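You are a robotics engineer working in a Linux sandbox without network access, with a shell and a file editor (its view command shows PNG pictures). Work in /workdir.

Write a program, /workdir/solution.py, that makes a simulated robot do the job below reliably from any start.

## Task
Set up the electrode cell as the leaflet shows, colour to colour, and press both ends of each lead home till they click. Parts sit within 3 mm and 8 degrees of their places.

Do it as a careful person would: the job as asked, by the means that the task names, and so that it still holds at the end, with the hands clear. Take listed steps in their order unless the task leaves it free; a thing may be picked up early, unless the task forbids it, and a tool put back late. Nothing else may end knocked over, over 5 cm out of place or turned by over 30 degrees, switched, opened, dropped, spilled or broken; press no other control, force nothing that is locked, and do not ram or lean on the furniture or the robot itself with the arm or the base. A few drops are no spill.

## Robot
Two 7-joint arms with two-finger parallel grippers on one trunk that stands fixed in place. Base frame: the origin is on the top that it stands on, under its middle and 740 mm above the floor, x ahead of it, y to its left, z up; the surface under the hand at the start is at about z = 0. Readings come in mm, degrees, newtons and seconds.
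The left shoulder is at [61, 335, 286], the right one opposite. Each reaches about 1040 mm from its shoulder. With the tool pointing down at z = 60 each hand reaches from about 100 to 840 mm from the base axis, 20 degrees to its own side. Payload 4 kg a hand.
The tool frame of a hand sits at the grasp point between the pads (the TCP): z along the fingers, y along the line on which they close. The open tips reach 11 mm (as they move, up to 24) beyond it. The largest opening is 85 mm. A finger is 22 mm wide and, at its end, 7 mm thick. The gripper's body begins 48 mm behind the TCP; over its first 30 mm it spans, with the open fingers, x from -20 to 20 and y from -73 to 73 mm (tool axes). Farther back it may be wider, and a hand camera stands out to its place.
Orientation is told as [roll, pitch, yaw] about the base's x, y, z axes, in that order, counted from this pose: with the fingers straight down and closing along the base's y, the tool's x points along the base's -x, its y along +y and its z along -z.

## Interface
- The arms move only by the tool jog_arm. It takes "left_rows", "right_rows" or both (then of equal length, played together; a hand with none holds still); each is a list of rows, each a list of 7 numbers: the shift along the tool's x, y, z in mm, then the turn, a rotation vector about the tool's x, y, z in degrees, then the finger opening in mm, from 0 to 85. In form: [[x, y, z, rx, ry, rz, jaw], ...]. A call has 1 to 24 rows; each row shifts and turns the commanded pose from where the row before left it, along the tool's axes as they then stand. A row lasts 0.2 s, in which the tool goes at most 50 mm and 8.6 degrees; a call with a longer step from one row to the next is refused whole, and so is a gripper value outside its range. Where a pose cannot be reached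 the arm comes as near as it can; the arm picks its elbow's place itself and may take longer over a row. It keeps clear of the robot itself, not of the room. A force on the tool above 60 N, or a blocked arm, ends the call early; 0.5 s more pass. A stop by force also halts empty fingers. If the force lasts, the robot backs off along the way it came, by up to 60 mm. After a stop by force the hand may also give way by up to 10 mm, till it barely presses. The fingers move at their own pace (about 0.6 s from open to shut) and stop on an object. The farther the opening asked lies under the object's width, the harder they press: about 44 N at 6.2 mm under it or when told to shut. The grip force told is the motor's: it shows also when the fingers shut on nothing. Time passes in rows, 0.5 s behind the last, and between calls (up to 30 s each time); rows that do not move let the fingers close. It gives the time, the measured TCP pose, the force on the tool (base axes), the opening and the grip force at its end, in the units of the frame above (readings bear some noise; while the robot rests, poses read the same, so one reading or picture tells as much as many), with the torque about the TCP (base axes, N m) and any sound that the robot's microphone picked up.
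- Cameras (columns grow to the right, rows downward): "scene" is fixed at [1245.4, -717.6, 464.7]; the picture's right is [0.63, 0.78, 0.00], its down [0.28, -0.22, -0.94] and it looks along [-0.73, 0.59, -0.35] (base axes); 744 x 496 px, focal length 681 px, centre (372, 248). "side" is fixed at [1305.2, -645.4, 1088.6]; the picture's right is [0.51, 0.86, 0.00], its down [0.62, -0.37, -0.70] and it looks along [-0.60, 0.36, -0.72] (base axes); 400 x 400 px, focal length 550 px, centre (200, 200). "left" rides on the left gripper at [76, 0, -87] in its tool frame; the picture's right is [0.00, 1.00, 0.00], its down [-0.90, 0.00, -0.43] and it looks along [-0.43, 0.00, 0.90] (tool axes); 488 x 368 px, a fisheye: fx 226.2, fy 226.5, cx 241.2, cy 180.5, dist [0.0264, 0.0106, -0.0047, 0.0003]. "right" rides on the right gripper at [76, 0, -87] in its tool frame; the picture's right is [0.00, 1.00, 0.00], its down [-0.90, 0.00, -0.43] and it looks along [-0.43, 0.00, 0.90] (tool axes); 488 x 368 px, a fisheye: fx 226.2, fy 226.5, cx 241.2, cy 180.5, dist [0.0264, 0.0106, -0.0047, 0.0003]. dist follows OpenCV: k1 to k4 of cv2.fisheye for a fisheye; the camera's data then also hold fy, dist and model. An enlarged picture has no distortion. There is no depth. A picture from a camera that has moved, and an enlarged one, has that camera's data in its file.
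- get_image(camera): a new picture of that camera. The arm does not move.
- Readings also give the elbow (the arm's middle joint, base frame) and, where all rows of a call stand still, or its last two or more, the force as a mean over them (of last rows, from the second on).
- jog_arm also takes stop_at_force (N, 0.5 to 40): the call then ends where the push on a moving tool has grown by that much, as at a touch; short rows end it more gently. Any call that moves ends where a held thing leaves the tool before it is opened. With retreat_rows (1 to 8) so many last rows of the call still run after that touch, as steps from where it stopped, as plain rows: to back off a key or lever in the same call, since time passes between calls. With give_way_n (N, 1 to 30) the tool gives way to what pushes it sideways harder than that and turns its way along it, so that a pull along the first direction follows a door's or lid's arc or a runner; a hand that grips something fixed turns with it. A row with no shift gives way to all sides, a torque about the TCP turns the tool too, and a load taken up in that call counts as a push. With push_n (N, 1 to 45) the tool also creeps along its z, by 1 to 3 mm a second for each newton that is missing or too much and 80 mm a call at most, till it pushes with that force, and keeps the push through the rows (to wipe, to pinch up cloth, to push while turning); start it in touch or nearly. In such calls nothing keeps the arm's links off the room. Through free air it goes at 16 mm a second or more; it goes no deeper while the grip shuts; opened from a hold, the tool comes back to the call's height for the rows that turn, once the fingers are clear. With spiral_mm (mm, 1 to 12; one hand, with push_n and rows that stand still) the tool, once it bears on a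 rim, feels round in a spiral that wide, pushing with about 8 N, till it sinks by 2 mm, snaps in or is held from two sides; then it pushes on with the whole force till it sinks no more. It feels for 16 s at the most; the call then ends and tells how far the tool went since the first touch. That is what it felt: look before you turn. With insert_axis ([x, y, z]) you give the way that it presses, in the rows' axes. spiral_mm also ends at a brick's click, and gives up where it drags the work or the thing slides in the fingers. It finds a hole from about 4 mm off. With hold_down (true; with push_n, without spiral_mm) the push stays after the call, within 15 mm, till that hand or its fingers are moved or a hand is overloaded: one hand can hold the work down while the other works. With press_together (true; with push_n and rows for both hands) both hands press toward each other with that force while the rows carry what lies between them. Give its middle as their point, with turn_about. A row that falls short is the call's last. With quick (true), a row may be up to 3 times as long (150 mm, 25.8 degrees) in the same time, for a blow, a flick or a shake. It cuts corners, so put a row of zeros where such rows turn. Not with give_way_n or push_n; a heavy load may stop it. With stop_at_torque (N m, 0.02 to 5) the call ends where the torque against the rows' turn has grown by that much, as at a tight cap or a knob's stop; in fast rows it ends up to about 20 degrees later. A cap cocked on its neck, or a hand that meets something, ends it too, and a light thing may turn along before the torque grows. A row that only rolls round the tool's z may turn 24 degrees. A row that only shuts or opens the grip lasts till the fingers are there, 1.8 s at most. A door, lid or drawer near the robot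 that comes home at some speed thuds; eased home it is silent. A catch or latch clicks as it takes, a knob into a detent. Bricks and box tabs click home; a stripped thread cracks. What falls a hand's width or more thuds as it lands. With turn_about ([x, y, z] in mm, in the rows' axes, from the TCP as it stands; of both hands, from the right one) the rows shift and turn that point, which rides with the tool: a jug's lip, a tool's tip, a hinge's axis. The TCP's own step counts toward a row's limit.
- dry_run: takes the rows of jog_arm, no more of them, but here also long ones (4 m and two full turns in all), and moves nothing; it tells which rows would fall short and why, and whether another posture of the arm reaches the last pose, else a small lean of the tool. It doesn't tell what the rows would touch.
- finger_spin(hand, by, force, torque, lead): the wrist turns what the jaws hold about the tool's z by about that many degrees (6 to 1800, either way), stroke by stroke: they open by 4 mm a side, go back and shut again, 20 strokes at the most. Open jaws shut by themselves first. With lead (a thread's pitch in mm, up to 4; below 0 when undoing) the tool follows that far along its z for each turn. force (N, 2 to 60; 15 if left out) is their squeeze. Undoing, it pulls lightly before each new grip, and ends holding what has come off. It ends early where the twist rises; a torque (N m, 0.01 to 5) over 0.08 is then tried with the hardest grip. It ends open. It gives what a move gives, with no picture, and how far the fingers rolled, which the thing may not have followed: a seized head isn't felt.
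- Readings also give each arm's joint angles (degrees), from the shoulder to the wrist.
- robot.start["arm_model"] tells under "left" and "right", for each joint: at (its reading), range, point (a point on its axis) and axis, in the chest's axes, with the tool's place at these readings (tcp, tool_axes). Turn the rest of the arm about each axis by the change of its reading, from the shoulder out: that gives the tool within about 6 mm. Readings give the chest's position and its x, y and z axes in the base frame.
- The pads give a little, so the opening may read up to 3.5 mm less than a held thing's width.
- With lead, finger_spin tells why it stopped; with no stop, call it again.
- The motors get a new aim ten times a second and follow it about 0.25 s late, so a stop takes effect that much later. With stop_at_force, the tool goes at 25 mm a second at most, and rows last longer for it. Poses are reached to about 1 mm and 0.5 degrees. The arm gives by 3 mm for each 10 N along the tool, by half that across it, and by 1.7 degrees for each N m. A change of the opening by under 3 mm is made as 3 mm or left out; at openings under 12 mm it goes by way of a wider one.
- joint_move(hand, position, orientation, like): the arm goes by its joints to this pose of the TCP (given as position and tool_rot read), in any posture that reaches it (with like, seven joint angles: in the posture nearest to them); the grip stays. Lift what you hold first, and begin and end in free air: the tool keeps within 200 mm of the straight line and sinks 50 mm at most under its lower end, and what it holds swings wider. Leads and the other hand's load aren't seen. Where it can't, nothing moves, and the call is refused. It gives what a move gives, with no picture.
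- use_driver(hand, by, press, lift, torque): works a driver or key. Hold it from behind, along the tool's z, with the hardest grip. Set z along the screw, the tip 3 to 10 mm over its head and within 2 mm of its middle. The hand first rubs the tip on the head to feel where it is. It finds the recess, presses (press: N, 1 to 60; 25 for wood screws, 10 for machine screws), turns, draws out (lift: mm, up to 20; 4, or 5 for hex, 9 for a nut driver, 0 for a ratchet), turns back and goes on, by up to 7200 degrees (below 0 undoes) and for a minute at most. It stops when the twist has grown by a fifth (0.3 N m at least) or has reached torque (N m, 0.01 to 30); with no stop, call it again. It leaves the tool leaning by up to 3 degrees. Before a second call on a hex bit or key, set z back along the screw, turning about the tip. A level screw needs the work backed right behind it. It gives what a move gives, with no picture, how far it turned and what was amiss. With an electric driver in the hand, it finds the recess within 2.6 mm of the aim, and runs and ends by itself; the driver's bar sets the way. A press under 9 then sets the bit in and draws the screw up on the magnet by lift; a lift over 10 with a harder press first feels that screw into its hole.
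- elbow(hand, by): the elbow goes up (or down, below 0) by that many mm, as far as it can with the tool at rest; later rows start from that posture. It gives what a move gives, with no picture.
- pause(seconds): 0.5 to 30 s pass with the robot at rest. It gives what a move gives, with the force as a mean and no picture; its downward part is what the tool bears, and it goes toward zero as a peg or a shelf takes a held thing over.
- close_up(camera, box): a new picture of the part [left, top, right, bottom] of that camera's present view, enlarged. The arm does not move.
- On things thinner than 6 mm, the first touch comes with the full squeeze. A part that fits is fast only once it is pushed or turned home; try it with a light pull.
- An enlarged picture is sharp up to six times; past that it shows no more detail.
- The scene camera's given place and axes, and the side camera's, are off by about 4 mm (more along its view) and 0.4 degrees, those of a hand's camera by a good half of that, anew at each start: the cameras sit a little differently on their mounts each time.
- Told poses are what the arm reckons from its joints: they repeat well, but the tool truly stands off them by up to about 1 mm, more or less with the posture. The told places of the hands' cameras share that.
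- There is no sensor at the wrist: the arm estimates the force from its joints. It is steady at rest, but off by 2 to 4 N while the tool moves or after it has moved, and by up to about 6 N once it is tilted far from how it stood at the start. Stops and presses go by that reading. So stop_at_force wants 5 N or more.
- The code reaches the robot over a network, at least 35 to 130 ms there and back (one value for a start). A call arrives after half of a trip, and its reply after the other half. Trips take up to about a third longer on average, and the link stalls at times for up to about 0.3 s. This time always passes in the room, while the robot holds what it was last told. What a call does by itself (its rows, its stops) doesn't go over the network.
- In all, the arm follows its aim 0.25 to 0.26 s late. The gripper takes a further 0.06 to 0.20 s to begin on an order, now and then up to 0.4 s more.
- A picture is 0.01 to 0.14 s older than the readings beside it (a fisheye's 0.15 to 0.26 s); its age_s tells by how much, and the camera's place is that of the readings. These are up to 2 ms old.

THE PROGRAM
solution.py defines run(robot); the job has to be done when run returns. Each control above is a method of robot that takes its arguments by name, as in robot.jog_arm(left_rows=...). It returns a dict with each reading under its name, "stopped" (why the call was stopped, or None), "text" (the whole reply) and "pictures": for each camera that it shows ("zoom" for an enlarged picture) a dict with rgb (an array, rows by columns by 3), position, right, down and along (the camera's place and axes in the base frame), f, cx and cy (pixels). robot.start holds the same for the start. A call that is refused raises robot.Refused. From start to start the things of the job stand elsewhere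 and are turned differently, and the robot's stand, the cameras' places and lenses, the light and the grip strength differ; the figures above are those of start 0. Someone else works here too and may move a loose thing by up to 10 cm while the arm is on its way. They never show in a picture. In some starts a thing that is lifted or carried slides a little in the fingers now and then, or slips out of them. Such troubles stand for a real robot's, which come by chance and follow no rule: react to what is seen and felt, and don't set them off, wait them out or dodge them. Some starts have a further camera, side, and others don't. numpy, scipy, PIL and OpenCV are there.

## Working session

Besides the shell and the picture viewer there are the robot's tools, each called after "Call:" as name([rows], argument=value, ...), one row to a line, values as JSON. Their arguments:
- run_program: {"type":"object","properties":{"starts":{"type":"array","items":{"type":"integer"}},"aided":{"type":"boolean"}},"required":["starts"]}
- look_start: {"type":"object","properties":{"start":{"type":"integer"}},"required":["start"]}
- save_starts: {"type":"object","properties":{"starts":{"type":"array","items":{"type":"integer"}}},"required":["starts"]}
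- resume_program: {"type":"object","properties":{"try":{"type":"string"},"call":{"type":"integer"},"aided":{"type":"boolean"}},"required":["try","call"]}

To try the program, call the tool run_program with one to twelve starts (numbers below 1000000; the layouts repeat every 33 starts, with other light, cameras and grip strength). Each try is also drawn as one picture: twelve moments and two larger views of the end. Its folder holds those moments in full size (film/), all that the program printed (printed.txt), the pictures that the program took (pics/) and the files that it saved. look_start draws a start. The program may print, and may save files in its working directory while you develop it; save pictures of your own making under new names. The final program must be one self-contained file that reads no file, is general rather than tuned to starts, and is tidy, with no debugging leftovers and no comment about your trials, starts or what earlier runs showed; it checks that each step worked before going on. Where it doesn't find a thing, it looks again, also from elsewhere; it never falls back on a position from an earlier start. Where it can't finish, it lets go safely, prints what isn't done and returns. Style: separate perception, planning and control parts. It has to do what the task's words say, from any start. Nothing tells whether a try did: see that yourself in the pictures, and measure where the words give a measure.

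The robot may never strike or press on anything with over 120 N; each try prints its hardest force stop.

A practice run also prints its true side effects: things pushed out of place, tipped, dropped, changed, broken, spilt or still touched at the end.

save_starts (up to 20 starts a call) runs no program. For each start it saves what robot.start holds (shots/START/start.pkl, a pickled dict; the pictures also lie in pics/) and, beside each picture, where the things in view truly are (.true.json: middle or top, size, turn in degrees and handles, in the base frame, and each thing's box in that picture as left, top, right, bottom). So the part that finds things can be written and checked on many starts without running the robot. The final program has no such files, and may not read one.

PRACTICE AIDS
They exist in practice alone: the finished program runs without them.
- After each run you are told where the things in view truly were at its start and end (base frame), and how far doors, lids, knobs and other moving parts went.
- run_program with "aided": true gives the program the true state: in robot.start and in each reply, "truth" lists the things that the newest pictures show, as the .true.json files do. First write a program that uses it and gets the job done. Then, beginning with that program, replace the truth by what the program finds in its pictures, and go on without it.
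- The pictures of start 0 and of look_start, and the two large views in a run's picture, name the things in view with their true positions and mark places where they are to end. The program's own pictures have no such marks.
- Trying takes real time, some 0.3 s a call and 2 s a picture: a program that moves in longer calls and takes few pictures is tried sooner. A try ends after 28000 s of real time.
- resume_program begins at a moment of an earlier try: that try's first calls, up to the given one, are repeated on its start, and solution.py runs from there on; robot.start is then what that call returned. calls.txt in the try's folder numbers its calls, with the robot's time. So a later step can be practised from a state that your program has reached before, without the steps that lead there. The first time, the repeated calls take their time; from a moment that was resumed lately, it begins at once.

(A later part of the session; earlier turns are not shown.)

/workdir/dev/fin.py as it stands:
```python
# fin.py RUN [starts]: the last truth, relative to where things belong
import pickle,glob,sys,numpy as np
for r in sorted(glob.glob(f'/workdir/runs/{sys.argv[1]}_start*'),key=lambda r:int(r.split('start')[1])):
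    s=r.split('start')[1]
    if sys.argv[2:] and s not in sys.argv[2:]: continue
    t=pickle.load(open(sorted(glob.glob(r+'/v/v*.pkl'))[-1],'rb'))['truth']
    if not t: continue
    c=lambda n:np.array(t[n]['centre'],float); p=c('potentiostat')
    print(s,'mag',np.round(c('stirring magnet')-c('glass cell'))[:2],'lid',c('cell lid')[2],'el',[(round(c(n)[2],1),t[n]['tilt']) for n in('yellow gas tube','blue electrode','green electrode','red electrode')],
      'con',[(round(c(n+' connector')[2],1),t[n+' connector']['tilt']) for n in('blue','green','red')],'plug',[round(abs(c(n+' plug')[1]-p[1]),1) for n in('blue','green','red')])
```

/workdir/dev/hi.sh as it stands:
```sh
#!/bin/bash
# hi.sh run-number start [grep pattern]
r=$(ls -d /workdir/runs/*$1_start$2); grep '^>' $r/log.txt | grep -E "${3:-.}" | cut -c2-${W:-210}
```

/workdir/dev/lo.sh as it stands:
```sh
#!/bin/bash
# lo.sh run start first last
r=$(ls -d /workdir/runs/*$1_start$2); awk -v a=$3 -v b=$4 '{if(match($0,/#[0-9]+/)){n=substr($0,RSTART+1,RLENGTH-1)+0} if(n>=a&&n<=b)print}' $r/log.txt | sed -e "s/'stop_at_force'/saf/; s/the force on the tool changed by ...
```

```bash
cd /workdir; W=220 dev/lo.sh 058 26 140 170 | head -50; echo; W=220 dev/lo.sh 058 94 125 192 | head -90
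```

```text
  #140 t208.3 r1 [478.9, -261.7, 29.0] [10, 1, -169] F [-1.1, -0.3, 2.1] o 15.2  
  #141 t210.2 r7 [479.3, -261.9, 64.6] [10, 1, -169] F [-2.5, 0.5, 0.7] o 15.2 {saf: 12} 
>#141 take blue connector  
  #142 t212.7 r7 [479.3, -261.5, 199.3] [10, 1, -169] F [-1.8, 0.5, -0.2] o 15.2  
  #143 t214.3 joint r0 [539.5, -153.6, 152.0] [-5, -5, 170] F [-3.2, 0.8, 1.3] o 15.2  
  #144 t216.3 joint r0 [628.5, -39.9, 152.7] [-24, -33, 143] F [-1.8, 0.7, 1.9] o 15.2  
  #145 t218.7 joint r0 [816.8, -161.1, 289.1] [147, -90, -69] F [-2.7, 2.3, 4.0] o 15.2  
  #146 t223.6 r22 [769.3, -150.7, 588.1] [-8, -90, 86] F [-0.7, 0.9, 2.6] o 15.2  
  #147 t229.0 r24 [476.6, -309.0, 588.0] [-82, -90, 148] F [-0.7, 1.1, 5.1] o 14.8  
  #148 t231.7 r11 [341.5, -382.3, 588.0] [-95, -90, 154] F [-0.5, 3.2, 3.9] o 14.8  
  #149 t233.1 l1 [299.6, 269.8, 500.2] [0, 0, 60] F [0.0, -0.4, -1.2] o 40.0  
  #150 t237.5 l17 [343.3, -296.1, 542.9] [-118, 90, -20] F [-1.3, -3.4, 2.0] o 40.0  
  #151 t240.4 l12 [351.2, -355.0, 542.9] [-128, 90, -30] F [-1.2, -2.8, 2.5] o 40.0 {saf: 6.0} 
  #152 t241.6 l1 [351.2, -354.9, 542.7] [-125, 90, -26] F [-0.8, -3.0, 2.7] o 0.8  
  #153 t242.3 l1 [351.0, -354.8, 542.0] [-133, 90, -34] F [-1.1, -2.9, 3.2] o 0.8  
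  #154 t243.1 l1 [351.1, -354.9, 540.6] [-124, 90, -26] F [-1.1, -2.8, 3.1] o 0.8  
  #155 t243.8 l1 [351.0, -354.9, 540.9] [-139, 90, -41] F [-1.2, -3.3, 4.5] o 0.8  
  #156 t244.6 l1 [351.6, -355.4, 540.0] [-143, 90, -45] F [-1.5, -2.7, 5.6] o 0.8  
  #157 t245.3 l1 [351.4, -355.6, 539.4] [-147, 90, -48] F [-0.9, -2.3, 4.4] o 0.8  
  #158 t246.0 l1 [351.1, -355.3, 539.1] [-148, 90, -50] F [-1.7, -1.8, 5.6] o 0.8  
  #159 t246.8 l1 [350.9, -355.1, 537.9] [-140, 90, -41] F [-1.7, -1.5, 5.0] o 0.8  
  #160 t247.5 l1 [350.8, -355.1, 536.4] [-141, 90, -43] F [-1.4, -0.6, 3.3] o 0.8  
  #161 t248.3 l1 [350.6, -355.4, 536.3] [-145, 90, -46] F [-2.5, -0.4, 5.6] o 0.8  
  #162 t249.2 l1 [351.5, -355.0, 534.9] [-169, 87, -71] F [-2.0, -1.8, 2.9] o 0.4  ['stops so far: 1, the hardest at 60 N', 'STOP 1 (left hand): the force on the tool passed its limit at 60 N (the readings are from after
>     press [-0.4  0.2 -0. ] 5.3:0 5.6:2 4.7:3 4.1:2 3.8:3 2.6:2 1.1:1 1.0:3 -0.4:0
  #163 t250.1 l1 [350.7, -355.8, 535.3] [-172, 87, -74] F [-1.8, -2.8, 1.6] o 40.4  ['stops so far: 1, the hardest at 60 N']
  #164 t251.6 l5 [342.5, -295.6, 543.8] [31, 90, 129] F [-3.0, -3.1, 3.4] o 40.4  ['stops so far: 1, the hardest at 60 N']
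  #165 t256.5 l18 [299.5, 270.9, 504.5] [0, 0, 150] F [-0.3, 1.0, -0.2] o 40.4  ['stops so far: 1, the hardest at 60 N']
> #165 park   
  #166 t260.6 r18 [342.4, -382.0, 348.6] [166, -90, -106] F [-1.8, 0.0, 4.5] o 14.8  ['stops so far: 1, the hardest at 60 N']
>#166 lay_out blue connector  
> W done bc[352,-361,339] gc[687,-296,8] rc[438,-368,7] bp[347,-352,6] gp[844,-206,6] rp[712,-269,6]
> end cpu 30 clock 261.7

  #126 t203.5 r13 [669.5, -118.2, 141.0] [-30, 6, 177] F [-0.1, 0.6, 0.8] o 30.0  
  #129 t210.0 r24 [681.7, -20.9, 158.8] [16, -27, -53] F [-0.4, -0.1, 1.7] o 30.0  
  #130 t211.6 r5 [683.9, -0.5, 161.6] [-8, -37, -18] F [0.3, -0.3, -0.2] o 30.0  
>      ends ['blue connector', 'blue plug']  [197, 0, 157]
>#132 inspect_end blue connector = True [735.2 -41.3   7.1]z[-0.83, 0.56, -0.03]y-123.4 d[-0.1 -0.1 -0.1] true#132 [734, -44, 6] y-123 t90 
>#132 plan_install blue connector = Plan(10.8 tilt -75 G[-8.  19.4 -2.9] to [ 467.4 -104.3  147.3]z[-0.0, -0.0, 1.0]y160.1) 
>#132 plan_fetch blue connector = Plan(8.7 tilt -75 G[-8.  19.3 -6.9] to [ 699.5 -297.3    7.5]z[-1.0, 0.07, 0.0]y-94.2) 
  #133 t217.2 r1 [683.9, -0.9, 161.3] [-8, -37, -18] F [0.2, -0.4, -0.2] o 22.0  
  #134 t222.6 r24 [721.1, -32.2, 94.1] [7, 18, 168] F [-0.4, -0.1, -1.2] o 22.0  
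  #135 t224.0 r3 [725.2, -35.9, 86.1] [0, 16, 146] F [1.2, 0.0, -2.1] o 22.0  
>      share 0.74
>  #137 refine blue connector = True [735.2 -41.2   7.1]z[-0.83, 0.55, -0.03]y-122.8 d[ 0.   0.1 -0. ] true#137 [734, -44, 6] y-123 t90 
  #138 t226.8 r5 [731.0, -39.6, 63.1] [0, 16, 146] F [0.8, 0.3, 0.4] o 22.0 {saf: 6.0} 
  #139 t228.3 r4 [735.7, -40.9, 47.2] [0, 17, 146] F [1.1, 0.9, 0.0] o 22.0 {saf: 6.0} 
  #140 t230.5 r8 [740.2, -45.2, 28.0] [0, 17, 146] F [1.6, -1.5, 1.6] o 22.0 {saf: 6.0} 
  #141 t231.7 r1 [740.3, -45.2, 28.0] [0, 17, 146] F [1.6, -1.7, 1.8] o 14.0  
  #142 t233.6 r7 [739.5, -45.3, 64.3] [0, 17, 146] F [1.9, -1.1, -2.1] o 14.0 {saf: 12} 
> #142 take blue connector  
  #143 t235.8 r7 [705.0, -298.2, 63.3] [0, 16, 176] F [0.1, -0.7, -0.6] o 14.0  
  #144 t236.7 r2 [704.5, -298.2, 56.8] [0, 15, 176] F [0.1, -0.5, 1.0] o 14.0 {saf: 6.0} 
  #145 t237.5 r1 [706.7, -298.0, 53.9] [0, 15, 176] F [-0.5, -0.1, 0.5] o 14.0 {saf: 6.0} 
  #146 t240.8 r14 [707.1, -297.6, 28.3] [0, 15, 176] F [0.6, -0.3, 4.4] o 14.0 {saf: 6.0} 
  #147 t241.6 r1 [707.1, -297.7, 28.3] [0, 15, 176] F [1.3, -0.6, 2.2] o 14.0  
  #148 t242.6 r1 [707.0, -297.7, 28.1] [0, 15, 176] F [1.2, -0.1, 1.8] o 26.0  
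  #149 t243.7 r3 [702.1, -297.6, 47.8] [0, 15, 176] F [1.8, -0.1, -0.1] o 26.0  
  #150 t244.5 r1 [692.8, -296.8, 76.0] [0, 15, 176] F [-0.3, -0.4, -1.0] o 26.0  
  #151 t245.4 r1 [693.6, -296.7, 76.6] [0, 15, 176] F [0.0, 1.0, -0.8] o 45.2  
>  #151 let_go blue connector  [ 700.  -297.2    7.6]z[-1.0, 0.07, 0.0]y-94.0  true#151 [700, -300, 6] y-73 t90 
> #151 put_down blue connector  
>#151 fetch blue connector  
  #152 t246.8 r3 [600.5, -316.0, 142.7] [-8, 20, 177] F [0.2, 0.0, 0.1] o 45.2  
  #155 t251.8 r16 [660.0, -289.0, 170.6] [14, -20, -88] F [-1.4, -0.7, -0.3] o 45.2  
  #158 t257.3 r19 [674.0, -372.5, 155.6] [-27, -6, -177] F [1.4, -2.2, 0.0] o 45.2  
>      ends ['blue connector']  [97, 60, 87]
>#160 inspect_end blue connector = True [ 698.7 -297.1    7.2]z[-0.97, -0.24, 0.03]y-76.6 d[-1.3  0.1 -0.5] true#160 [700, -300, 6] y-73 t90 
>#160 plan_install blue connector = Plan(6.6 tilt -90 G[-11.4  19.    9.5] to [ 467.4 -104.3  147.3]z[-0.0, -0.0, 1.0]y150.1) 
  #161 t261.8 r1 [674.2, -372.3, 155.7] [-27, -6, -176] F [1.4, -2.0, 0.1] o 22.0  
  #162 t263.8 r7 [687.0, -286.9, 88.5] [10, -2, -166] F [-0.3, -0.3, 0.1] o 22.0  
>      share 0.71
> #164 refine blue connector = True [ 699.  -296.9    7.1]z[-0.96, -0.27, 0.03]y-75.2 d[ 0.3  0.3 -0. ] true#164 [700, -300, 6] y-73 t90 
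  #165 t266.6 r5 [687.9, -289.4, 64.2] [10, -2, -166] F [0.3, 0.7, 1.5] o 22.0 {saf: 6.0} 
  #166 t268.0 r4 [689.3, -292.2, 48.4] [10, -1, -166] F [0.4, 0.0, -0.6] o 22.0 {saf: 6.0} 
  #167 t270.1 r8 [689.3, -295.5, 30.2] [10, -2, -166] F [2.2, 0.2, 0.2] o 22.0 {saf: 6.0} 
  #168 t271.1 r1 [689.3, -295.5, 30.3] [10, -2, -166] F [2.0, 0.2, 0.5] o 14.8  
  #169 t273.3 r8 [689.9, -295.5, 65.2] [10, -2, -166] F [0.2, -0.9, -0.2] o 14.4 {saf: 12} 
>#169 take blue connector  
  #170 t275.1 r5 [690.5, -295.8, 160.5] [10, -2, -166] F [0.2, -1.1, -0.1] o 14.4  
  #171 t277.1 joint r0 [703.3, -160.2, 103.8] [-11, -4, 174] F [0.9, -0.9, 0.6] o 14.4  
  #172 t279.5 joint r0 [723.5, -23.4, 133.3] [-34, -32, 149] F [0.6, -1.0, 0.1] o 14.4  
  #173 t282.3 joint r0 [814.2, -40.6, 289.4] [-177, -90, -99] F [-1.4, -1.8, -0.6] o 14.4  
  #174 t287.3 r22 [748.0, -39.4, 589.0] [-160, -90, -116] F [0.3, -0.5, -0.4] o 14.4  
  #175 t292.6 r24 [511.6, -273.8, 589.6] [170, -90, -102] F [-0.5, 0.1, 1.1] o 14.4  
  #176 t295.4 r11 [403.2, -381.8, 590.1] [133, -90, -72] F [0.6, -1.3, -0.4] o 14.4  
  #177 t296.6 l1 [300.0, 269.9, 500.2] [0, 0, 60] F [-1.9, 0.4, -1.8] o 39.6  
  #178 t301.4 l17 [397.8, -296.6, 544.3] [138, 90, -118] F [-3.6, 0.6, -3.0] o 39.6  
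  #179 t304.3 l12 [412.4, -354.2, 544.4] [134, 90, -121] F [-3.9, 0.0, -2.5] o 39.6 {saf: 6.0} 
  #180 t305.7 l1 [412.4, -354.2, 544.3] [133, 90, -122] F [-3.9, -0.1, -2.3] o 0.8  
  #181 t306.5 l1 [412.4, -354.1, 543.9] [139, 90, -117] F [-4.2, -0.3, -1.7] o 0.8  
  #182 t307.2 l1 [411.9, -353.7, 543.5] [143, 89, -113] F [-3.9, -0.8, -0.7] o 0.8  
  #183 t308.0 l1 [412.1, -354.1, 541.9] [135, 90, -121] F [-4.0, 0.5, 0.1] o 0.8  
  #184 t308.8 l1 [412.0, -353.8, 541.0] [142, 89, -114] F [-3.7, 0.2, 2.1] o 0.8  
  #185 t309.9 l1 [412.4, -354.2, 538.7] [126, 90, -130] F [-3.5, -2.3, -1.6] o 0.4  ['STOP 1 (right hand): the held thing left the tool; the commanded pose is now the measured one']
  #186 t310.6 l1 [412.3, -354.3, 537.3] [131, 90, -125] F [-2.3, -2.4, -1.3] o 0.4  
  #187 t311.4 l1 [412.1, -354.2, 536.5] [133, 90, -123] F [-1.6, -2.3, -1.3] o 0.4  
>     press [-0.1 -0.1  0. ] 7.6:0 7.2:1 6.8:2 5.2:2 4.3:4 2.0:1 0.6:1 -0.2:1
  #188 t312.6 l1 [412.1, -354.2, 536.2] [130, 90, -126] F [-1.6, -2.3, -1.6] o 40.4  
  #189 t314.1 l5 [397.6, -296.3, 543.7] [132, 90, -124] F [-2.7, -1.2, -0.8] o 40.4  
  #190 t318.4 l14 [300.1, 270.5, 500.9] [0, 0, 120] F [-1.0, -1.4, 0.5] o 40.4  ['heard: thud, thud, thud']
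> #190 park   
  #191 t322.6 r18 [403.5, -381.3, 350.7] [164, -89, -104] F [1.0, 0.6, -1.1] o 4.8  
>#191 lay_out blue connector TROUBLE the blue connector has slipped out true#191 [566, -232, 9] y-86 t90
> end cpu 40 clock 322.6
```

```bash
cd /workdir; for d in runs/0[3-5]*; do s=${d##*start}; l=$((s%33)); case $l in 5|16|18|20|23|26|27|28) if [ -f $d/log.txt ]; then echo "$(basename $d) L$l calls=$(grep -o '#[0-9]*' $d/log.txt | tail -1) pinch=$(grep -c 'l1.*o 0\.[48] *$' $d/log.txt) $(grep -E 'Given up|Not done' $d/printed.txt | tr '\n' ' ' | cut -c1-120)"; fi;; esac; done; python3 dev/fin.py 055 2>&1 | cut -c1-250; cat dev/dbg.py | head -80
```

```text
031_start16 L16 calls=#482 pinch=0 Given up, as the magnet isn't found. Not done: magnet, lid, yellow electrode, blue electrode, red electrode, green elect
031_start5 L5 calls=#881 pinch=0 Given up, as the green connector isn't found. Not done: green connector, blue plug, green plug, red plug 
032_start16 L16 calls=#473 pinch=0 Given up, as the magnet isn't found. Not done: magnet, lid, yellow electrode, blue electrode, red electrode, green elect
032_start5 L5 calls=#766 pinch=0 Given up, as the green connector isn't found. Not done: green connector, blue plug, green plug, red plug 
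033_start5 L5 calls=#293 pinch=0 
034_start5 L5 calls=#279 pinch=0 
035_start5 L5 calls=#267 pinch=0 
036_start16 L16 calls=#301 pinch=0 
037_start16 L16 calls=#192 pinch=0 
038_start16 L16 calls=#159 pinch=0 
041_start16 L16 calls=#243 pinch=0 
042_start16 L16 calls=#818 pinch=0 Given up, as the red connector isn't found. Not done: red connector, blue plug, green plug, red plug 
042_start38 L5 calls=#860 pinch=0 Given up, as the green connector isn't found. Not done: green connector, blue plug, green plug, red plug 
042_start51 L18 calls=#425 pinch=0 Given up, as the magnet doesn't get to the middle of the glass. Not done: magnet, lid, yellow electrode, blue electrode,
043_start38 L5 calls=#557 pinch=0 
044_start38 L5 calls=#298 pinch=0 
045_start20 L20 calls=#97 pinch=0 
045_start23 L23 calls=#98 pinch=0 
045_start26 L26 calls=#97 pinch=0 
045_start27 L27 calls=#97 pinch=0 
045_start28 L28 calls=#97 pinch=0 
046_start38 L5 calls=#561 pinch=0 
047_start38 L5 calls=#367 pinch=0 
048_start49 L16 calls=#1600 pinch=0 
048_start53 L20 calls=#609 pinch=0 Given up, as the glass isn't found. Not done: glass, magnet, lid, yellow electrode, blue electrode, red electrode, green
048_start56 L23 calls=#890 pinch=0 Given up, as the green connector isn't found. Not done: green connector, blue plug, green plug, red plug 
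048_start59 L26 calls=#1181 pinch=0 Given up, as the fingers don't hold the cable. Not done: blue connector, blue plug, green plug, red plug 
048_start60 L27 calls=#1598 pinch=0 
048_start61 L28 calls=#778 pinch=0 Given up, as the fingers don't hold the cable. Not done: blue connector, blue plug, green plug, red plug 
048_start71 L5 calls=#1186 pinch=0 Given up, as the green connector isn't found. Not done: green connector, blue plug, green plug, red plug 
048_start84 L18 calls=#882 pinch=0 Given up, as the red connector doesn't click. Not done: red connector, blue plug, green plug, red plug 
049_start71 L5 calls=#302 pinch=0 
050_start71 L5 calls=#341 pinch=0 
051_start59 L26 calls=#462 pinch=0 
052_start53 L20 calls=#340 pinch=0 
053_start53 L20 calls=#396 pinch=0 
054_start59 L26 calls=#473 pinch=0 
055_start104 L5 calls=#862 pinch=0 
055_start117 L18 calls=#76 pinch=0 Given up, as the potentiostat isn't found. Not done: glass, magnet, lid, yellow electrode, blue electrode, red electrode
055_start82 L16 calls=#961 pinch=0 
055_start86 L20 calls=#1370 pinch=0 
055_start89 L23 calls=#1082 pinch=0 Not done: green plug 
055_start92 L26 calls=#916 pinch=0 
055_start93 L27 calls=#165 pinch=0 Given up, as there is no place to look from. Not done: lid, yellow electrode, blue electrode, red electrode, green elect
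055_start94 L28 calls=#1069 pinch=0 Given up, as the blue connector isn't found. Not done: blue connector, blue plug, green plug, red plug 
056_start94 L28 calls=#302 pinch=0 
057_start16 L16 calls=#163 pinch=0 
057_start18 L18 calls=#109 pinch=0 
057_start20 L20 calls=#106 pinch=0 
057_start23 L23 calls=#110 pinch=0 
057_start26 L26 calls=#127 pinch=0 
057_start27 L27 calls=#136 pinch=0 
057_start5 L5 calls=#111 pinch=0 
057_start94 L28 calls=#109 pinch=0 
058_start16 L16 calls=#277 pinch=0 
058_start18 L18 calls=#128 pinch=0 
058_start20 L20 calls=#123 pinch=0 
058_start26 L26 calls=#166 pinch=10 
058_start27 L27 calls=#167 pinch=0 
058_start5 L5 calls=#123 pinch=0 
058_start89 L23 calls=#181 pinch=0 
058_start94 L28 calls=#191 pinch=7 
72 mag [ 0. -1.] lid 98.0 el [(np.float64(107.0), 0), (np.float64(106.0), 3), (np.float64(106.0), 0), (np.float64(106.0), 0)] con [(np.float64(148.0), 3), (np.float64(148.0), 0), (np.float64(148.0), 0)] plug [np.float64(71.0), np.float64(71.0), np.fl
73 mag [0. 1.] lid 98.0 el [(np.float64(107.0), 0), (np.float64(106.0), 0), (np.float64(106.0), 2), (np.float64(106.0), 3)] con [(np.float64(148.0), 0), (np.float64(148.0), 2), (np.float64(148.0), 3)] plug [np.float64(72.0), np.float64(72.0), np.floa
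76 mag [-1.  1.] lid 98.0 el [(np.float64(107.0), 0), (np.float64(106.0), 0), (np.float64(106.0), 1), (np.float64(106.0), 0)] con [(np.float64(148.0), 1), (np.float64(150.0), 2), (np.float64(148.0), 0)] plug [np.float64(72.0), np.float64(72.0), np.fl
77 mag [1. 0.] lid 98.0 el [(np.float64(107.0), 0), (np.float64(106.0), 0), (np.float64(106.0), 0), (np.float64(108.0), 3)] con [(np.float64(148.0), 3), (np.float64(148.0), 0), (np.float64(150.0), 4)] plug [np.float64(72.0), np.float64(72.0), np.floa
82 mag [-1.  0.] lid 98.0 el [(np.float64(107.0), 0), (np.float64(106.0), 0), (np.float64(106.0), 0), (np.float64(106.0), 3)] con [(np.float64(148.0), 0), (np.float64(148.0), 0), (np.float64(148.0), 3)] plug [np.float64(71.0), np.float64(71.0), np.fl
86 mag [-1.  1.] lid 98.0 el [(np.float64(107.0), 0), (np.float64(106.0), 3), (np.float64(106.0), 0), (np.float64(106.0), 0)] con [(np.float64(148.0), 3), (np.float64(148.0), 0), (np.float64(148.0), 0)] plug [np.float64(72.0), np.float64(72.0), np.fl
89 mag [ 1. 12.] lid 98.0 el [(np.float64(107.0), 0), (np.float64(106.0), 0), (np.float64(106.0), 3), (np.float64(106.0), 3)] con [(np.float64(148.0), 0), (np.float64(148.0), 3), (np.float64(148.0), 3)] plug [np.float64(71.0), np.float64(78.0), np.fl
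92 mag [0. 1.] lid 98.0 el [(np.float64(107.0), 0), (np.float64(106.0), 0), (np.float64(106.0), 0), (np.float64(106.0), 3)] con [(np.float64(148.0), 0), (np.float64(148.0), 0), (np.float64(148.0), 2)] plug [np.float64(72.0), np.float64(71.0), np.floa
93 mag [0. 0.] lid 11.0 el [(np.float64(52.0), 0), (np.float64(51.0), 0), (np.float64(51.0), 0), (np.float64(51.0), 0)] con [(np.float64(7.0), 90), (np.float64(8.0), 90), (np.float64(6.0), 90)] plug [np.float64(44.0), np.float64(166.0), np.float64(59
94 mag [-1.  2.] lid 98.0 el [(np.float64(107.0), 0), (np.float64(106.0), 0), (np.float64(106.0), 0), (np.float64(106.0), 1)] con [(np.float64(-733.0), 95), (np.float64(148.0), 0), (np.float64(148.0), 1)] plug [np.float64(261.0), np.float64(187.0), n
104 mag [0. 1.] lid 98.0 el [(np.float64(107.0), 0), (np.float64(106.0), 1), (np.float64(106.0), 0), (np.float64(106.0), 0)] con [(np.float64(148.0), 1), (np.float64(148.0), 0), (np.float64(148.0), 0)] plug [np.float64(72.0), np.float64(72.0), np.flo
117 mag [ 91. -20.] lid 11.0 el [(np.float64(52.0), 0), (np.float64(51.0), 0), (np.float64(51.0), 0), (np.float64(51.0), 0)] con [(np.float64(8.0), 90), (np.float64(8.0), 90), (np.float64(8.0), 90)] plug [np.float64(125.0), np.float64(224.0), np.floa


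# ---- dev harness ----
import pickle, builtins, time, os, functools, traceback
np.set_printoptions(precision=1,suppress=True,linewidth=200)
def log(*a):
    with open('log.txt','a') as f: builtins.print(*a,file=f)
T0=time.time(); LIMIT=[1600,75]
TAG=['']; COUNT=[0]; TRUTH={}; CLOCK=[0]
_call=Link.call
def call(self,control,**kw):
    if COUNT[0]>LIMIT[0] or time.time()-T0>LIMIT[1]*60: raise RuntimeError('dev limit')
    try: r=_call(self,control,**kw)
    except Trouble as e:
        log('> REFUSED',e)
        if control!='joint_move': raise RuntimeError(str(e))
        raise
    COUNT[0]+=1; CLOCK[0]=r.get('clock',CLOCK[0])
    for t in r.get('truth',[]) or []: TRUTH[t['name']]=dict(t,n=COUNT[0])
    extra=[x[:150] for x in r['text'].split('\n') if x and not x.startswith(('left_','right_','chest','clock','right joints','left joints'))] if control not in('get_image','close_up') else []
    h=kw.get('hand') or ('left' if 'left_rows' in kw else 'right')
    if control in('jog_arm','joint_move'):
        opts={k:(np.round(v,2).tolist() if k=='insert_axis' else v) for k,v in kw.items() if k not in('left_rows','right_rows','hand','position','orientation','like')}
        log(f"  #{COUNT[0]} t{r['clock']} {control[:5]} {h[0]}{len(kw.get(h+'_rows',[]))}",r[h+'_position'],np.round(r[h+'_tool_rot']).astype(int).tolist(),'F',r[h+'_force'],'o',r[h+'_opening'],opts or '',extra or '')
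    return r
Link.call=call
_view=Hand.view
def view(self,picture):
    v=_view(self,picture)
    n=f"v{COUNT[0]:04d}_{TAG[0].replace(' ','-')}"
    os.makedirs('v',exist_ok=True)
    pic={k:x for k,x in picture.items() if k!='rgb'}; pic['png']=cv2.imencode('.png',picture['rgb'][...,::-1],[cv2.IMWRITE_PNG_COMPRESSION,1])[1]
    pickle.dump(dict(pic=pic,hand=self.name,tool=self.pose,opening=self.opening,correction=self.correction,cast=self.cast,truth=dict(TRUTH),clock=CLOCK[0],
        far=WORKER[0].observer.scene_camera.correction if WORKER else None,poses=dict(SCENE[0].poses) if SCENE else {},seated=set(SCENE[0].seated) if SCENE else set(),held=getattr(WORKER[0],'held',None) if WORKER else None),open('v/'+n+'.pkl','wb'))
    return v
Hand.view=view
SCENE=[]; WORKER=[]
_ji=Job.__init__
def ji(self,robot):
    os.makedirs('v',exist_ok=True); s={k:robot.start[k] for k in('arm_model','chest position','chest axes')}
    s['pictures']={k:{**p,'rgb':p['rgb'].shape} for k,p in robot.start['pictures'].items()}; pickle.dump(s,open('v/start.pk','wb'))
    _ji(self,robot); SCENE.append(self.scene); WORKER.append(self.worker)
    pickle.dump(s,open('v/start.pk','wb'))
    for t in robot.start.get('truth',[]): TRUTH[t['name']]=dict(t,n=0)
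Job.__init__=ji
def scene_pic(link,target,radius,tag,cam='scene'):
    p=link.robot.start['pictures'][cam]; v=(target-p['position'])@frame(p['along'],p['right']); c=np.array([p['cx'],p['cy']])+p['f']*v[:2]/v[2]; h=p['f']*radius/v[2]
    r=link.call('close_up',camera=cam,box=[int(x) for x in (*np.maximum(c-h,0),*np.minimum(c+h,[744,496]))])['pictures']['zoom']
    pic={k:x for k,x in r.items() if k!='rgb'}; pic['png']=cv2.imencode('.png',r['rgb'][...,::-1])[1]; W=WORKER[0]
    pickle.dump(dict(pic=pic,hand=cam,tool=W.hand.pose,opening=W.hand.opening,correction=np.eye(4),cast=np.ones(3),truth=dict(TRUTH),clock=CLOCK[0],poses=dict(SCENE[0].poses),seated=set(SCENE[0].seated),held=W.held),open(f'v/v{COUNT[0]:04d}_{tag}.pkl','wb'))
TN={'holder':'electrode holder','glass':'glass cell','magnet':'stirring magnet','lid':'cell lid','yellow electrode':'yellow gas tube'}
def tr(name):
    t=TRUTH.get(TN.get(name,name))
    return f"true#{t['n']} {np.array(t['centre']).astype(int).tolist()} y{t['yaw']:.0f} t{t['tilt']}" if t else ''
def fmt(x):
    if isinstance(x,np.ndarray) and x.shape!=(4,4): return str(x) if x.shape==(3,) else ''
    if isinstance(x,Cord): return 'z'+str(x.places[::4,2].round().astype(int).tolist())+' e'+str(np.minimum(x.errors[::4],9).round().astype(int).tolist())
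    if isinstance(x,Hoist): return f'Hoist({x.cost:.1f}'+(')' if x.tool is None else f' at {origin(x.tool)} hang {x.hang:.0f} to {origin(x.touchdown)})')
    if isinstance(x,Plan): return f"Plan({x.cost:.1f})" if x.grasp is None else f"Plan({x.cost:.1f} tilt {np.degrees(np.arctan2(x.grasp[2,0],-x.grasp[2,2])):.0f} G{origin(x.grasp)} to {fmt(x.goal)})"
    if isinstance(x,np.ndarray) and x.shape==(4,4): return f"{origin(x)}z{np.round(axis(x,2),2).tolist()}y{np.degrees(np.arctan2(x[1,0],x[0,0])):.1f}"
    if isinstance(x,(float,np.floating)): return f"{x:.2f}"
    if isinstance(x,list): return f'[{len(x)}]'
    if isinstance(x,tuple): return ' '.join(map(fmt,x))
    return str(x)[:60]
DEPTH=[0]
def trace(owner,fn,tag=True,pose_=True,pre=False):
    f=getattr(owner,fn) if owner else globals()[fn]
    def g(*a,**k):
        name=next((x for x in a if isinstance(x,str)),''); old=TAG[0]; P=SCENE[0].poses if SCENE else {}; was=P.get(name)
        if tag: TAG[0]=f"{fn}-{name}"
        if pre: log('>'+' '*DEPTH[0]+f"#{COUNT[0]} {fn} {name} ...")
        DEPTH[0]+=1; t=time.process_time()
        try: r=f(*a,**k)
        except Trouble as e:
            log('>'+' '*(DEPTH[0]-1)+f"#{COUNT[0]} {fn} {name} TROUBLE {e}",tr(name)); raise
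        finally: DEPTH[0]-=1; TAG[0]=old
        now=P.get(name); t=time.process_time()-t
        log('>'+' '*DEPTH[0]+f"#{COUNT[0]} {fn} {name}",'' if r is None else '= '+fmt(r),*([fmt(now),f"d{origin(now)-origin(was)}" if was is not None and now is not was else '',tr(name)] if pose_ and now is not None else []),f'cpu{t:.0f}' if t>3 else '')
        return r
    setattr(owner,fn,g) if owner else globals().__setitem__(fn,g)
```

```bash
cd /workdir; f(){ echo "== $1 $2 $3"; W=170 dev/hi.sh $1 $2 "(take|hoist|fetch|lay_out|insert|locate) $3" | head -${4:-7}; }; f 048 71 'green connector'; f 048 56 'green connector'; f 048 61 'blue connector'; f 048 59 'blue connector'; f 048 60 'green connector'; f 048 84 'blue connector'; f 048 49 '(red|green) connector' 10; f 042 16 '(red|green) connector' 8; f 042 38 'green connector'
```

```text
== 048 71 green connector
== 048 56 green connector
 #481 plan_fetch green connector = Plan(10.9 tilt -120 G[ -8.4 -19.5 -10.7] to [ 461.1 -333.3    7.5]z[-0.24, -0.97, 0.0]y166.1) 
  #490 take green connector  
 #499 fetch green connector  
 #509 plan_fetch green connector = Plan(inf) 
 #515 plan_hoist green connector = Hoist(inf) 
 #536 plan_fetch green connector = Plan(inf) 
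 #542 plan_hoist green connector = Hoist(inf) 
== 048 61 blue connector
 #375 plan_fetch blue connector = Plan(inf) 
 #381 plan_hoist blue connector = Hoist(4.5 at [ 428.7 -344.    44.6] hang 64 to [ 579.3 -258.    88.5]) 
 #391 hoist blue connector TROUBLE the fingers don't hold the cable true#391 [428, -326, 12] y-131 t16
 #413 plan_fetch blue connector = Plan(inf) 
 #419 plan_hoist blue connector = Hoist(inf) 
 #572 plan_fetch blue connector = Plan(inf) 
 #578 plan_hoist blue connector = Hoist(5.1 at [ 435.  -345.6   63.2] hang 76 to [ 579.3 -258.   100.5]) 
== 048 59 blue connector
 #389 plan_fetch blue connector = Plan(8.7 tilt -120 G[ -8.7  18.6 -10.4] to [ 399.7 -258.     7.5]z[0.36, -0.93, 0.0]y21.0) 
 #398 take blue connector  
 #405 lay_out blue connector  
 #454 insert blue connector TROUBLE the blue connector doesn't go in true#454 [468, -105, 172] y147 t6
 #499 insert blue connector TROUBLE the blue connector doesn't go in true#499 [469, -103, 174] y146 t3
 #535 insert blue connector TROUBLE something is in the hand's way true#535 [470, -106, 165] y125 t6
 #567 plan_fetch blue connector = Plan(18.0 tilt 75 G[ 3.7 20.6 -6.9] to [ 459.7 -258.     7.5]z[0.58, -0.82, 0.0]y35.1) 
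== 048 60 green connector
 #708 plan_fetch green connector = Plan(8.6 tilt 71 G[-13.  -17.2  -0.1] to [ 638.4 -298.     7.5]z[-1.0, 0.0, 0.0]y89.9) 
  #716 take green connector TROUBLE something is under the fingers true#716 [560, -200, 8] y117 t98
 #716 fetch green connector TROUBLE something is under the fingers true#716 [560, -200, 8] y117 t98
 #737 plan_fetch green connector = Plan(8.6 tilt -66 G[-12.7 -17.5   0.8] to [ 638.4 -298.     7.5]z[-1.0, -0.03, 0.0]y91.5) 
  #747 take green connector  
 #756 fetch green connector  
 #774 take green connector  
== 048 84 blue connector
 #356 take blue connector  
 #363 lay_out blue connector  
 #392 insert blue connector = True 
== 048 49 (red|green) connector
 #947 plan_fetch red connector = Plan(inf) 
 #953 plan_hoist red connector = Hoist(11.9 at [ 573.  -186.7  105.1] hang 200 to [ 579.8 -332.5  224.5]) 
 #963 hoist red connector TROUBLE the fingers don't hold the cable true#963 [607, -174, 10] y-108 t90
 #996 plan_fetch red connector = Plan(inf) 
 #1002 plan_hoist red connector = Hoist(11.6 at [ 727.3 -154.6   23. ] hang 168 to [ 579.8 -297.5  192.5]) 
 #1018 hoist red connector  
 #1048 take red connector  
 #1054 lay_out red connector  
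 #1071 insert red connector TROUBLE something is in the hand's way true#1071 [475, -132, 174] y32 t2
 #1112 insert red connector = False 
== 042 16 (red|green) connector
 #386 plan_fetch green connector = Plan(3.4 tilt -56 G[18.1 -2.4  6.6] to [ 700.5 -330.9    7.5]z[-0.61, -0.8, 0.0]y142.7) 
  #399 take green connector  
 #408 fetch green connector  
 #426 take green connector  
 #430 lay_out green connector  
 #466 insert green connector = True 
== 042 38 green connector
```

```bash
cd /workdir; diff /tmp/src_055/i_job.py src/i_job.py; diff /tmp/src_055/h_worker.py src/h_worker.py
```

```text
52,67c52,59
<     def shake_out(self, name):
<         """Lift a lead whole by this end and lay it out afresh."""
<         scene, arm = self.scene, self.hand.arm
<         self.observer.locate(name)
<         plan = plan_fetch(arm, scene, name, *handy_poses(arm, scene, name))
<         if plan.cost == np.inf:
<             raise Trouble(f"the hand can't get at the {name}")
<         self.worker.fetch(name, plan, whole=True)
< 
<     def unwedge(self):
<         """A connector that lies on a fold of its cable springs away at a touch, unless its lead is held."""
<         for _ in range(4):
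<             for name in CONNECTORS:
<                 with suppress(Trouble):
<                     self.observer.locate(name)
<             if not self.scene.wedged:
---
>     def unwedge(self, name):
>         """A connector that lies on a fold of its cable springs away at a touch, unless the cable is held."""
>         for _ in range(3):
>             with suppress(Trouble):
>                 self.observer.locate(name)
>                 if name in self.scene.wedged:
>                     self.worker.tether(name, self.observer.inspect_cord(name))
>                     self.scene.wedged.remove(name)
69,73d60
<             plug_name = other_end(min(self.scene.wedged))
<             try:
<                 self.shake_out(plug_name)
<             except Trouble:
<                 self.worker.put_back(plug_name)
167c154,155
<         self.unwedge()
---
>         for name in CONNECTORS:
>             self.unwedge(name)
126a127
>         scene.handled.add(name)
177,178c178,179
<     def fetch(self, name, plan, whole=False):
<         """Move a part to a free spot; if it is the end of a lead, perhaps with the whole of that."""
---
>     def fetch(self, name, plan):
>         """Move a part to a free spot."""
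180,181d180
<         if whole:
<             self.lay_out(name, plan)
183a183,198
>     def tether(self, name, cord):
>         """Hold a connector's cable down on the table till the connector has sprung free of its fold and come to rest."""
>         hand, scene = self.hand, self.scene
>         hand.grip(CORD_GAPE)
>         for tool, posture in plan_tether(hand.arm, scene, name, cord):
>             if hand.travel(scene.obstacles(), [backed(tool, HOVER), tool], posture, scene.cruise()):
>                 with self.gripping(tool, CORD_GAPE):
>                     hand.grip(0)
>                     if hand.opening < 0.8:
>                         raise Trouble("the fingers don't hold the cable")
>                 scene.handled.add(name)
>                 hand.rest(12)
>                 hand.grip(30)
>                 return hand.go(backed(hand.aim, HOVER), 10)
>         raise Trouble(f"the hand can't get at the cable of the {name}")
> 
220d234
<                     scene.lifted.add(colour_of(name))
```

```bash
cd /workdir; for s in 104 82 86 92 89 94; do echo "== $s"; W=150 dev/hi.sh 055 $s '(take|hoist|lay_out|insert|press_home|shake_out) .*(connector)|shake|park|press \[.*0\]' | head -24; done 2>&1 | cut -c1-150 | grep -v 'park' | head -120
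```

```text
== 104
#302 shake_out green plug  cpu6
  #358 take blue connector  
 #385 take blue connector  
 #390 lay_out blue connector  
 #390 insert blue connector TROUBLE the hand finds no way true#390 [312, -343, 342] y33 t1
 #390 insert blue connector TROUBLE the hand finds no way true#390 [312, -343, 342] y33 t1
 #390 insert blue connector TROUBLE the hand finds no way true#390 [312, -343, 342] y33 t1
 #430 take blue connector  
 #437 lay_out blue connector  
 #460 insert blue connector = True 
  #483 take green connector  
 #511 take green connector  
 #515 lay_out green connector  
 #538 insert green connector = True 
  #562 take red connector  
 #589 take red connector  
 #595 lay_out red connector  
 #618 insert red connector = True 
== 82
#303 shake_out green plug  cpu4
#429 shake_out red plug  cpu6
  #475 take blue connector  
 #502 take blue connector  
 #506 lay_out blue connector  
 #529 insert blue connector = True 
  #562 take green connector  
 #589 take green connector  
 #594 lay_out green connector  
 #621 insert green connector = True 
  #655 take red connector  
 #682 take red connector  
 #689 lay_out red connector  
 #715 insert red connector = True 
== 86
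#349 shake_out red plug  cpu5
 #404 take blue connector  
 #410 lay_out blue connector  
 #433 insert blue connector = True 
 #456 take green connector  
 #461 lay_out green connector  
 #484 insert green connector = True 
 #513 plan_hoist red connector = Hoist(8.0 at [ 468.4 -301.    46.3] hang 144 to [ 691.  -257.7  168.5]) 
 #528 hoist red connector  
 #540 plan_hoist red connector = Hoist(inf) 
  #550 take red connector TROUBLE the red connector has slipped out true#550 [600, -204, 28] y45 t87
 #582 plan_hoist red connector = Hoist(inf) 
  #591 take red connector  
  #618 take red connector  
  #645 take red connector  
 #672 take red connector TROUBLE something is under the fingers true#672 [683, -246, 8] y-9 t90
  #702 take red connector  
  #729 take red connector  
  #756 take red connector  
 #782 take red connector TROUBLE something is under the fingers true#782 [681, -253, 8] y-23 t90
  #812 take red connector  
== 92
#326 shake_out blue plug  cpu4
  #380 take blue connector  
 #407 take blue connector  
 #415 lay_out blue connector  
 #444 insert blue connector = True 
 #468 take green connector  
 #474 lay_out green connector  
 #507 insert green connector = True 
  #532 take red connector  
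 #561 take red connector  
 #566 lay_out red connector  
 #591 insert red connector = True 
== 89
#326 shake_out green plug  cpu6
 #392 take blue connector  
 #397 lay_out blue connector  
 #420 insert blue connector = True 
 #445 take green connector  
 #446 lay_out green connector TROUBLE the arm was stopped on its way true#446 [387, -369, 6] y101 t89
 #481 take green connector  
 #490 lay_out green connector  
 #548 insert green connector = True 
 #572 take red connector  
 #573 lay_out red connector TROUBLE the arm was stopped on its way true#573 [467, -295, 8] y43 t90
  #606 take red connector  
  #640 take red connector  
 #665 plan_hoist red connector = Hoist(6.4 at [ 552.2 -250.1   23. ] hang 56 to [ 640.9 -296.6   80.5]) 
  #675 take red connector  
 #703 take red connector  
 #708 lay_out red connector  
 #734 insert red connector = True 
== 94
#292 shake_out blue plug TROUBLE the blue plug has slipped out true#292 [469, -190, 1058] y-58 t127
#395 shake_out blue plug TROUBLE the blue plug isn't found true#395 [-1040, 143, -734] y-23 t90
#462 shake_out blue plug TROUBLE the blue plug isn't found true#462 [-1040, 143, -734] y-23 t90
#529 shake_out blue plug TROUBLE the blue plug isn't found true#529 [-1040, 143, -734] y-23 t90
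 #604 plan_hoist green connector = Hoist(4.3 at [ 781.  -253.7   41.6] hang 52 to [ 639.4 -297.3   76.5]) 
 #618 hoist green connector  
 #639 take green connector  
 #645 lay_out green connector  
 #667 insert green connector = True 
  #692 take red connector  
  #719 take red connector  
  #746 take red connector  
 #773 take red connector  
 #782 lay_out red connector  
 #808 insert red connector = True 
```

```bash
cd /workdir; W=200 dev/lo.sh 055 94 280 293; echo; grep -c . runs/056_start94/log.txt; W=200 dev/lo.sh 056 94 0 400 | grep -v '^  #' | head -30
```

```text
> #281 inspect_end blue plug = True [843.9   0.1   6.3]z[0.9, -0.42, 0.07]y65.6 d[-0.6 -0.8  0.4] true#281 [843, 1, 6] y74 t90 cpu4
> #281 plan_fetch blue plug = Plan(4.2 tilt 135 G[-0.  21.3 -9.7] to [ 699.4 -332.2    6. ]z[0.57, -0.82, 0.0]y35.1) 
  #282 t420.5 r1 [696.0, 34.0, 72.8] [-29, 44, 136] F [-1.2, 1.6, 0.4] o 28.8  
  #283 t422.1 r4 [787.9, 10.1, 66.6] [0, 49, 170] F [0.8, 0.6, -0.2] o 28.8  
>      share 0.69
>   #285 refine blue plug = True [843.5   0.8   6.3]z[0.91, -0.4, 0.07]y67.0 d[-0.4  0.6 -0. ] true#285 [843, 1, 6] y74 t90 
  #286 t424.8 r5 [805.2, 7.0, 50.3] [0, 49, 170] F [-0.2, 1.8, -1.8] o 28.8 {saf: 6.0} 
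  #287 t426.2 r4 [817.4, 5.4, 40.3] [0, 49, 170] F [-0.6, 0.1, -0.7] o 28.8 {saf: 6.0} 
  #288 t428.6 r9 [831.9, 4.2, 27.7] [0, 49, 170] F [0.9, 0.1, -0.6] o 28.8 {saf: 6.0} 
  #289 t429.8 r1 [831.6, 3.1, 26.7] [0, 49, 170] F [0.7, -0.1, -0.5] o 12.0  
  #290 t431.9 r8 [831.1, 3.5, 62.5] [0, 49, 170] F [0.7, 0.7, -0.6] o 12.0 {saf: 12} ['heard: thud']
>  #290 take blue plug  
  #291 t434.1 r7 [689.9, -46.4, 303.5] [-1, 45, -167] F [1.5, -0.6, -0.9] o 12.0  
  #292 t437.3 r22 [690.0, -45.6, 489.5] [-1, 45, -167] F [1.1, 1.6, -0.3] o 3.6  ['STOP 14 (right hand): the held thing left the tool; the commanded pose is now the measured one']
>  #292 lay_out blue plug TROUBLE the blue plug has slipped out true#292 [469, -190, 1058] y-58 t127
> #292 fetch blue plug TROUBLE the blue plug has slipped out true#292 [469, -190, 1058] y-58 t127
>#292 shake_out blue plug TROUBLE the blue plug has slipped out true#292 [469, -190, 1058] y-58 t127
  #293 t439.8 r9 [653.3, -67.5, 148.9] [-13, 14, 177] F [0.2, -1.1, -0.4] o 3.6  ['the left upper arm leant on something, up to 6 N', 'heard: thud, thud, thud, thud']

16
> a [831.5   3.2  62.6] 12.0 bc true#288 [1040, -214, 223] y-170 t76 bp true#288 [842, 1, 42] y-102 t90 rc true#288 [774, -219, 6] y-54 t90 gp true#288 [922, -128, 6] y-106 t90
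> b [689.7 -46.5 303.6] 12.0 bc true#290 [687, -256, 13] y-167 t59 bp true#290 [698, -45, 282] y-147 t113 rc true#290 [513, -94, 47] y-70 t94 gp true#290 [804, -108, 6] y-76 t90
> z340 [689.  -47.7 339.7] 12.0 bc true#292 [729, -195, 9] y-176 t107 bp true#292 [698, -46, 318] y-147 t113 rc true#292 [517, -107, 47] y-111 t103 gp true#292 [805, -106, 6] y-77 t90
> z380 [689.9 -48.1 379. ] 12.0 bc true#294 [710, -125, 11] y133 t144 bp true#294 [699, -45, 357] y-147 t113 rc true#294 [517, -106, 47] y-105 t104 gp true#294 [805, -106, 6] y-77 t90
> z420 [690.2 -47.1 419.1] 12.0 bc true#296 [675, -49, 41] y119 t174 bp true#296 [699, -45, 397] y-147 t113 rc true#296 [517, -105, 47] y-79 t102 gp true#296 [805, -106, 6] y-77 t90
> z460 [689.6 -47.2 458.7] 12.0 bc true#298 [678, -66, 80] y91 t175 bp true#298 [698, -45, 437] y-147 t113 rc true#298 [517, -105, 47] y-84 t102 gp true#298 [805, -106, 6] y-77 t90
> z500 [689.6 -47.3 499. ] 12.0 bc true#300 [645, -75, 126] y101 t168 bp true#300 [698, -45, 477] y-147 t113 rc true#300 [517, -105, 47] y-85 t101 gp true#300 [805, -106, 6] y-77 t90
> z560 [689.5 -48.1 559.7] 12.0 bc true#302 [640, -76, 186] y131 t164 bp true#302 [698, -46, 537] y-147 t113 rc true#302 [520, -93, 70] y-9 t56 gp true#302 [805, -106, 6] y-77 t90
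> end cpu 2 clock 444.3
```

```bash
cd /workdir; for r in "033 5" "034 5" "035 5" "043 38" "044 38" "046 38" "047 38" "049 71" "050 71" "051 59" "052 53" "053 53" "054 59"; do echo "== $r"; W=170 dev/hi.sh $r 2>/dev/null | grep -vE 'plan_|share|ends|inspect|refine|locate|park|sight|check|press \[|calib|sketch|survey' | tail -5; done 2>&1 | cut -c1-170
```

```text
== 033 5
 end cpu 2 clock 401.0
== 034 5
 end cpu 1 clock 386.8
== 035 5
 end cpu 1 clock 385.2
== 043 38
#458 attempt green connector TROUBLE the green connector isn't found true#458 [1254, 426, -729] y-178 t140
#491 attempt green connector TROUBLE the green connector isn't found true#491 [1254, 426, -729] y-178 t140
#524 attempt green connector TROUBLE the green connector isn't found true#524 [1254, 426, -729] y-178 t140
#557 attempt green connector TROUBLE the green connector isn't found true#557 [1254, 426, -729] y-178 t140
 end cpu 28 clock 804.3
== 044 38
#288 take green plug  
 #298 let_go green plug  [ 701.2 -332.     5.1]z[1.0, -0.03, -0.0]y88.6  true#298 [758, -532, -734] y-81 t90 
#298 put_down green plug  
 end cpu 5 clock 449.3
== 046 38
#427 shake_out green TROUBLE the green plug isn't found 
#493 shake_out green TROUBLE the green plug isn't found 
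     no route right [366.3 -87.8 403.6] [  27.2 -140.   407.3]
#561 shake_out green TROUBLE the green plug isn't found 
 end cpu 44 clock 854.8
== 047 38
   #330 let_go green plug  [ 700.3 -332.8    6.1]z[1.0, -0.04, 0.0]y87.6  true#330 [695, -333, 8] y17 t82 
  #330 put_down green plug  
 #330 fetch green plug  
#330 shake_out green plug  cpu5
 end cpu 23 clock 574.2
== 049 71
 W a 0 true#301 [920, -481, -92] y-133 t113
 W a 0 true#302 [920, -480, -92] y-133 t113
 REFUSED close_up was refused: 665 is not a number from 0 to 496
 EXC RuntimeError('close_up was refused: 665 is not a number from 0 to 496') ['run:2650', '_run:2682', 'go:2661', 'watch:2657', 'scene_pic:2541', 'call:2509']
 end cpu 1 clock 0
== 050 71
 W g 465.9 true#336 [490, -196, 9] y-128 t62
 W h 471.7 true#339 [490, -196, 9] y-128 t62
 W h 471.7 true#340 [490, -196, 9] y-128 t62
 W h 471.7 true#341 [490, -196, 9] y-128 t62
 end cpu 1 clock 471.7
== 051 59
 grip 0.7 14.9
 pulled 8 True 7.992960539541774 [-0.8  1.7  1.2] true#434 [352, -358, 580] y122 t1
 grip 0.7 14.9
 pulled 14 False 19.29601397860529 [0.  1.5 1.2] true#457 [355, -380, 545] y98 t5
 end cpu 6 clock 690.0
== 052 53
#220 attempt glass TROUBLE the glass isn't found true#220 [608, -226, 30] y21 t86
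#319 attempt glass TROUBLE the hand can't get at the glass true#319 [608, -226, 30] y21 t86
#340 attempt glass TROUBLE the hand can't get at the glass true#340 [608, -226, 30] y21 t86
 EXC Trouble("the hand can't get at the glass") ['run:2727', '_run:2747', 'go:2731', 'install:2524', 'g:2643', 'attempt:2504', 'pick:2467']
 end cpu 23 clock 465.6
== 053 53
  #386 in_hand glass = [27.  -0.  37.5]z[-0.71, -0.0, -0.71]y179.0 
  #393 let_go glass  [ 505.7 -117.7   35.2]z[-0.0, -0.0, 1.0]y90.1  true#393 [506, -118, 65] y31 t0 
 #393 insert glass = False 
#396 attempt glass  cpu14
 end cpu 33 clock 555.5
== 054 59
 #436 lay_out blue connector  
  #468 let_go blue connector  [ 470.7 -105.2  145.9]z[0.01, 0.0, 1.0]y151.1  true#468 [467, -103, 148] y146 t1 
 #468 insert blue connector = True 
#473 attempt blue connector  cpu6
 end cpu 7 clock 720.9
```

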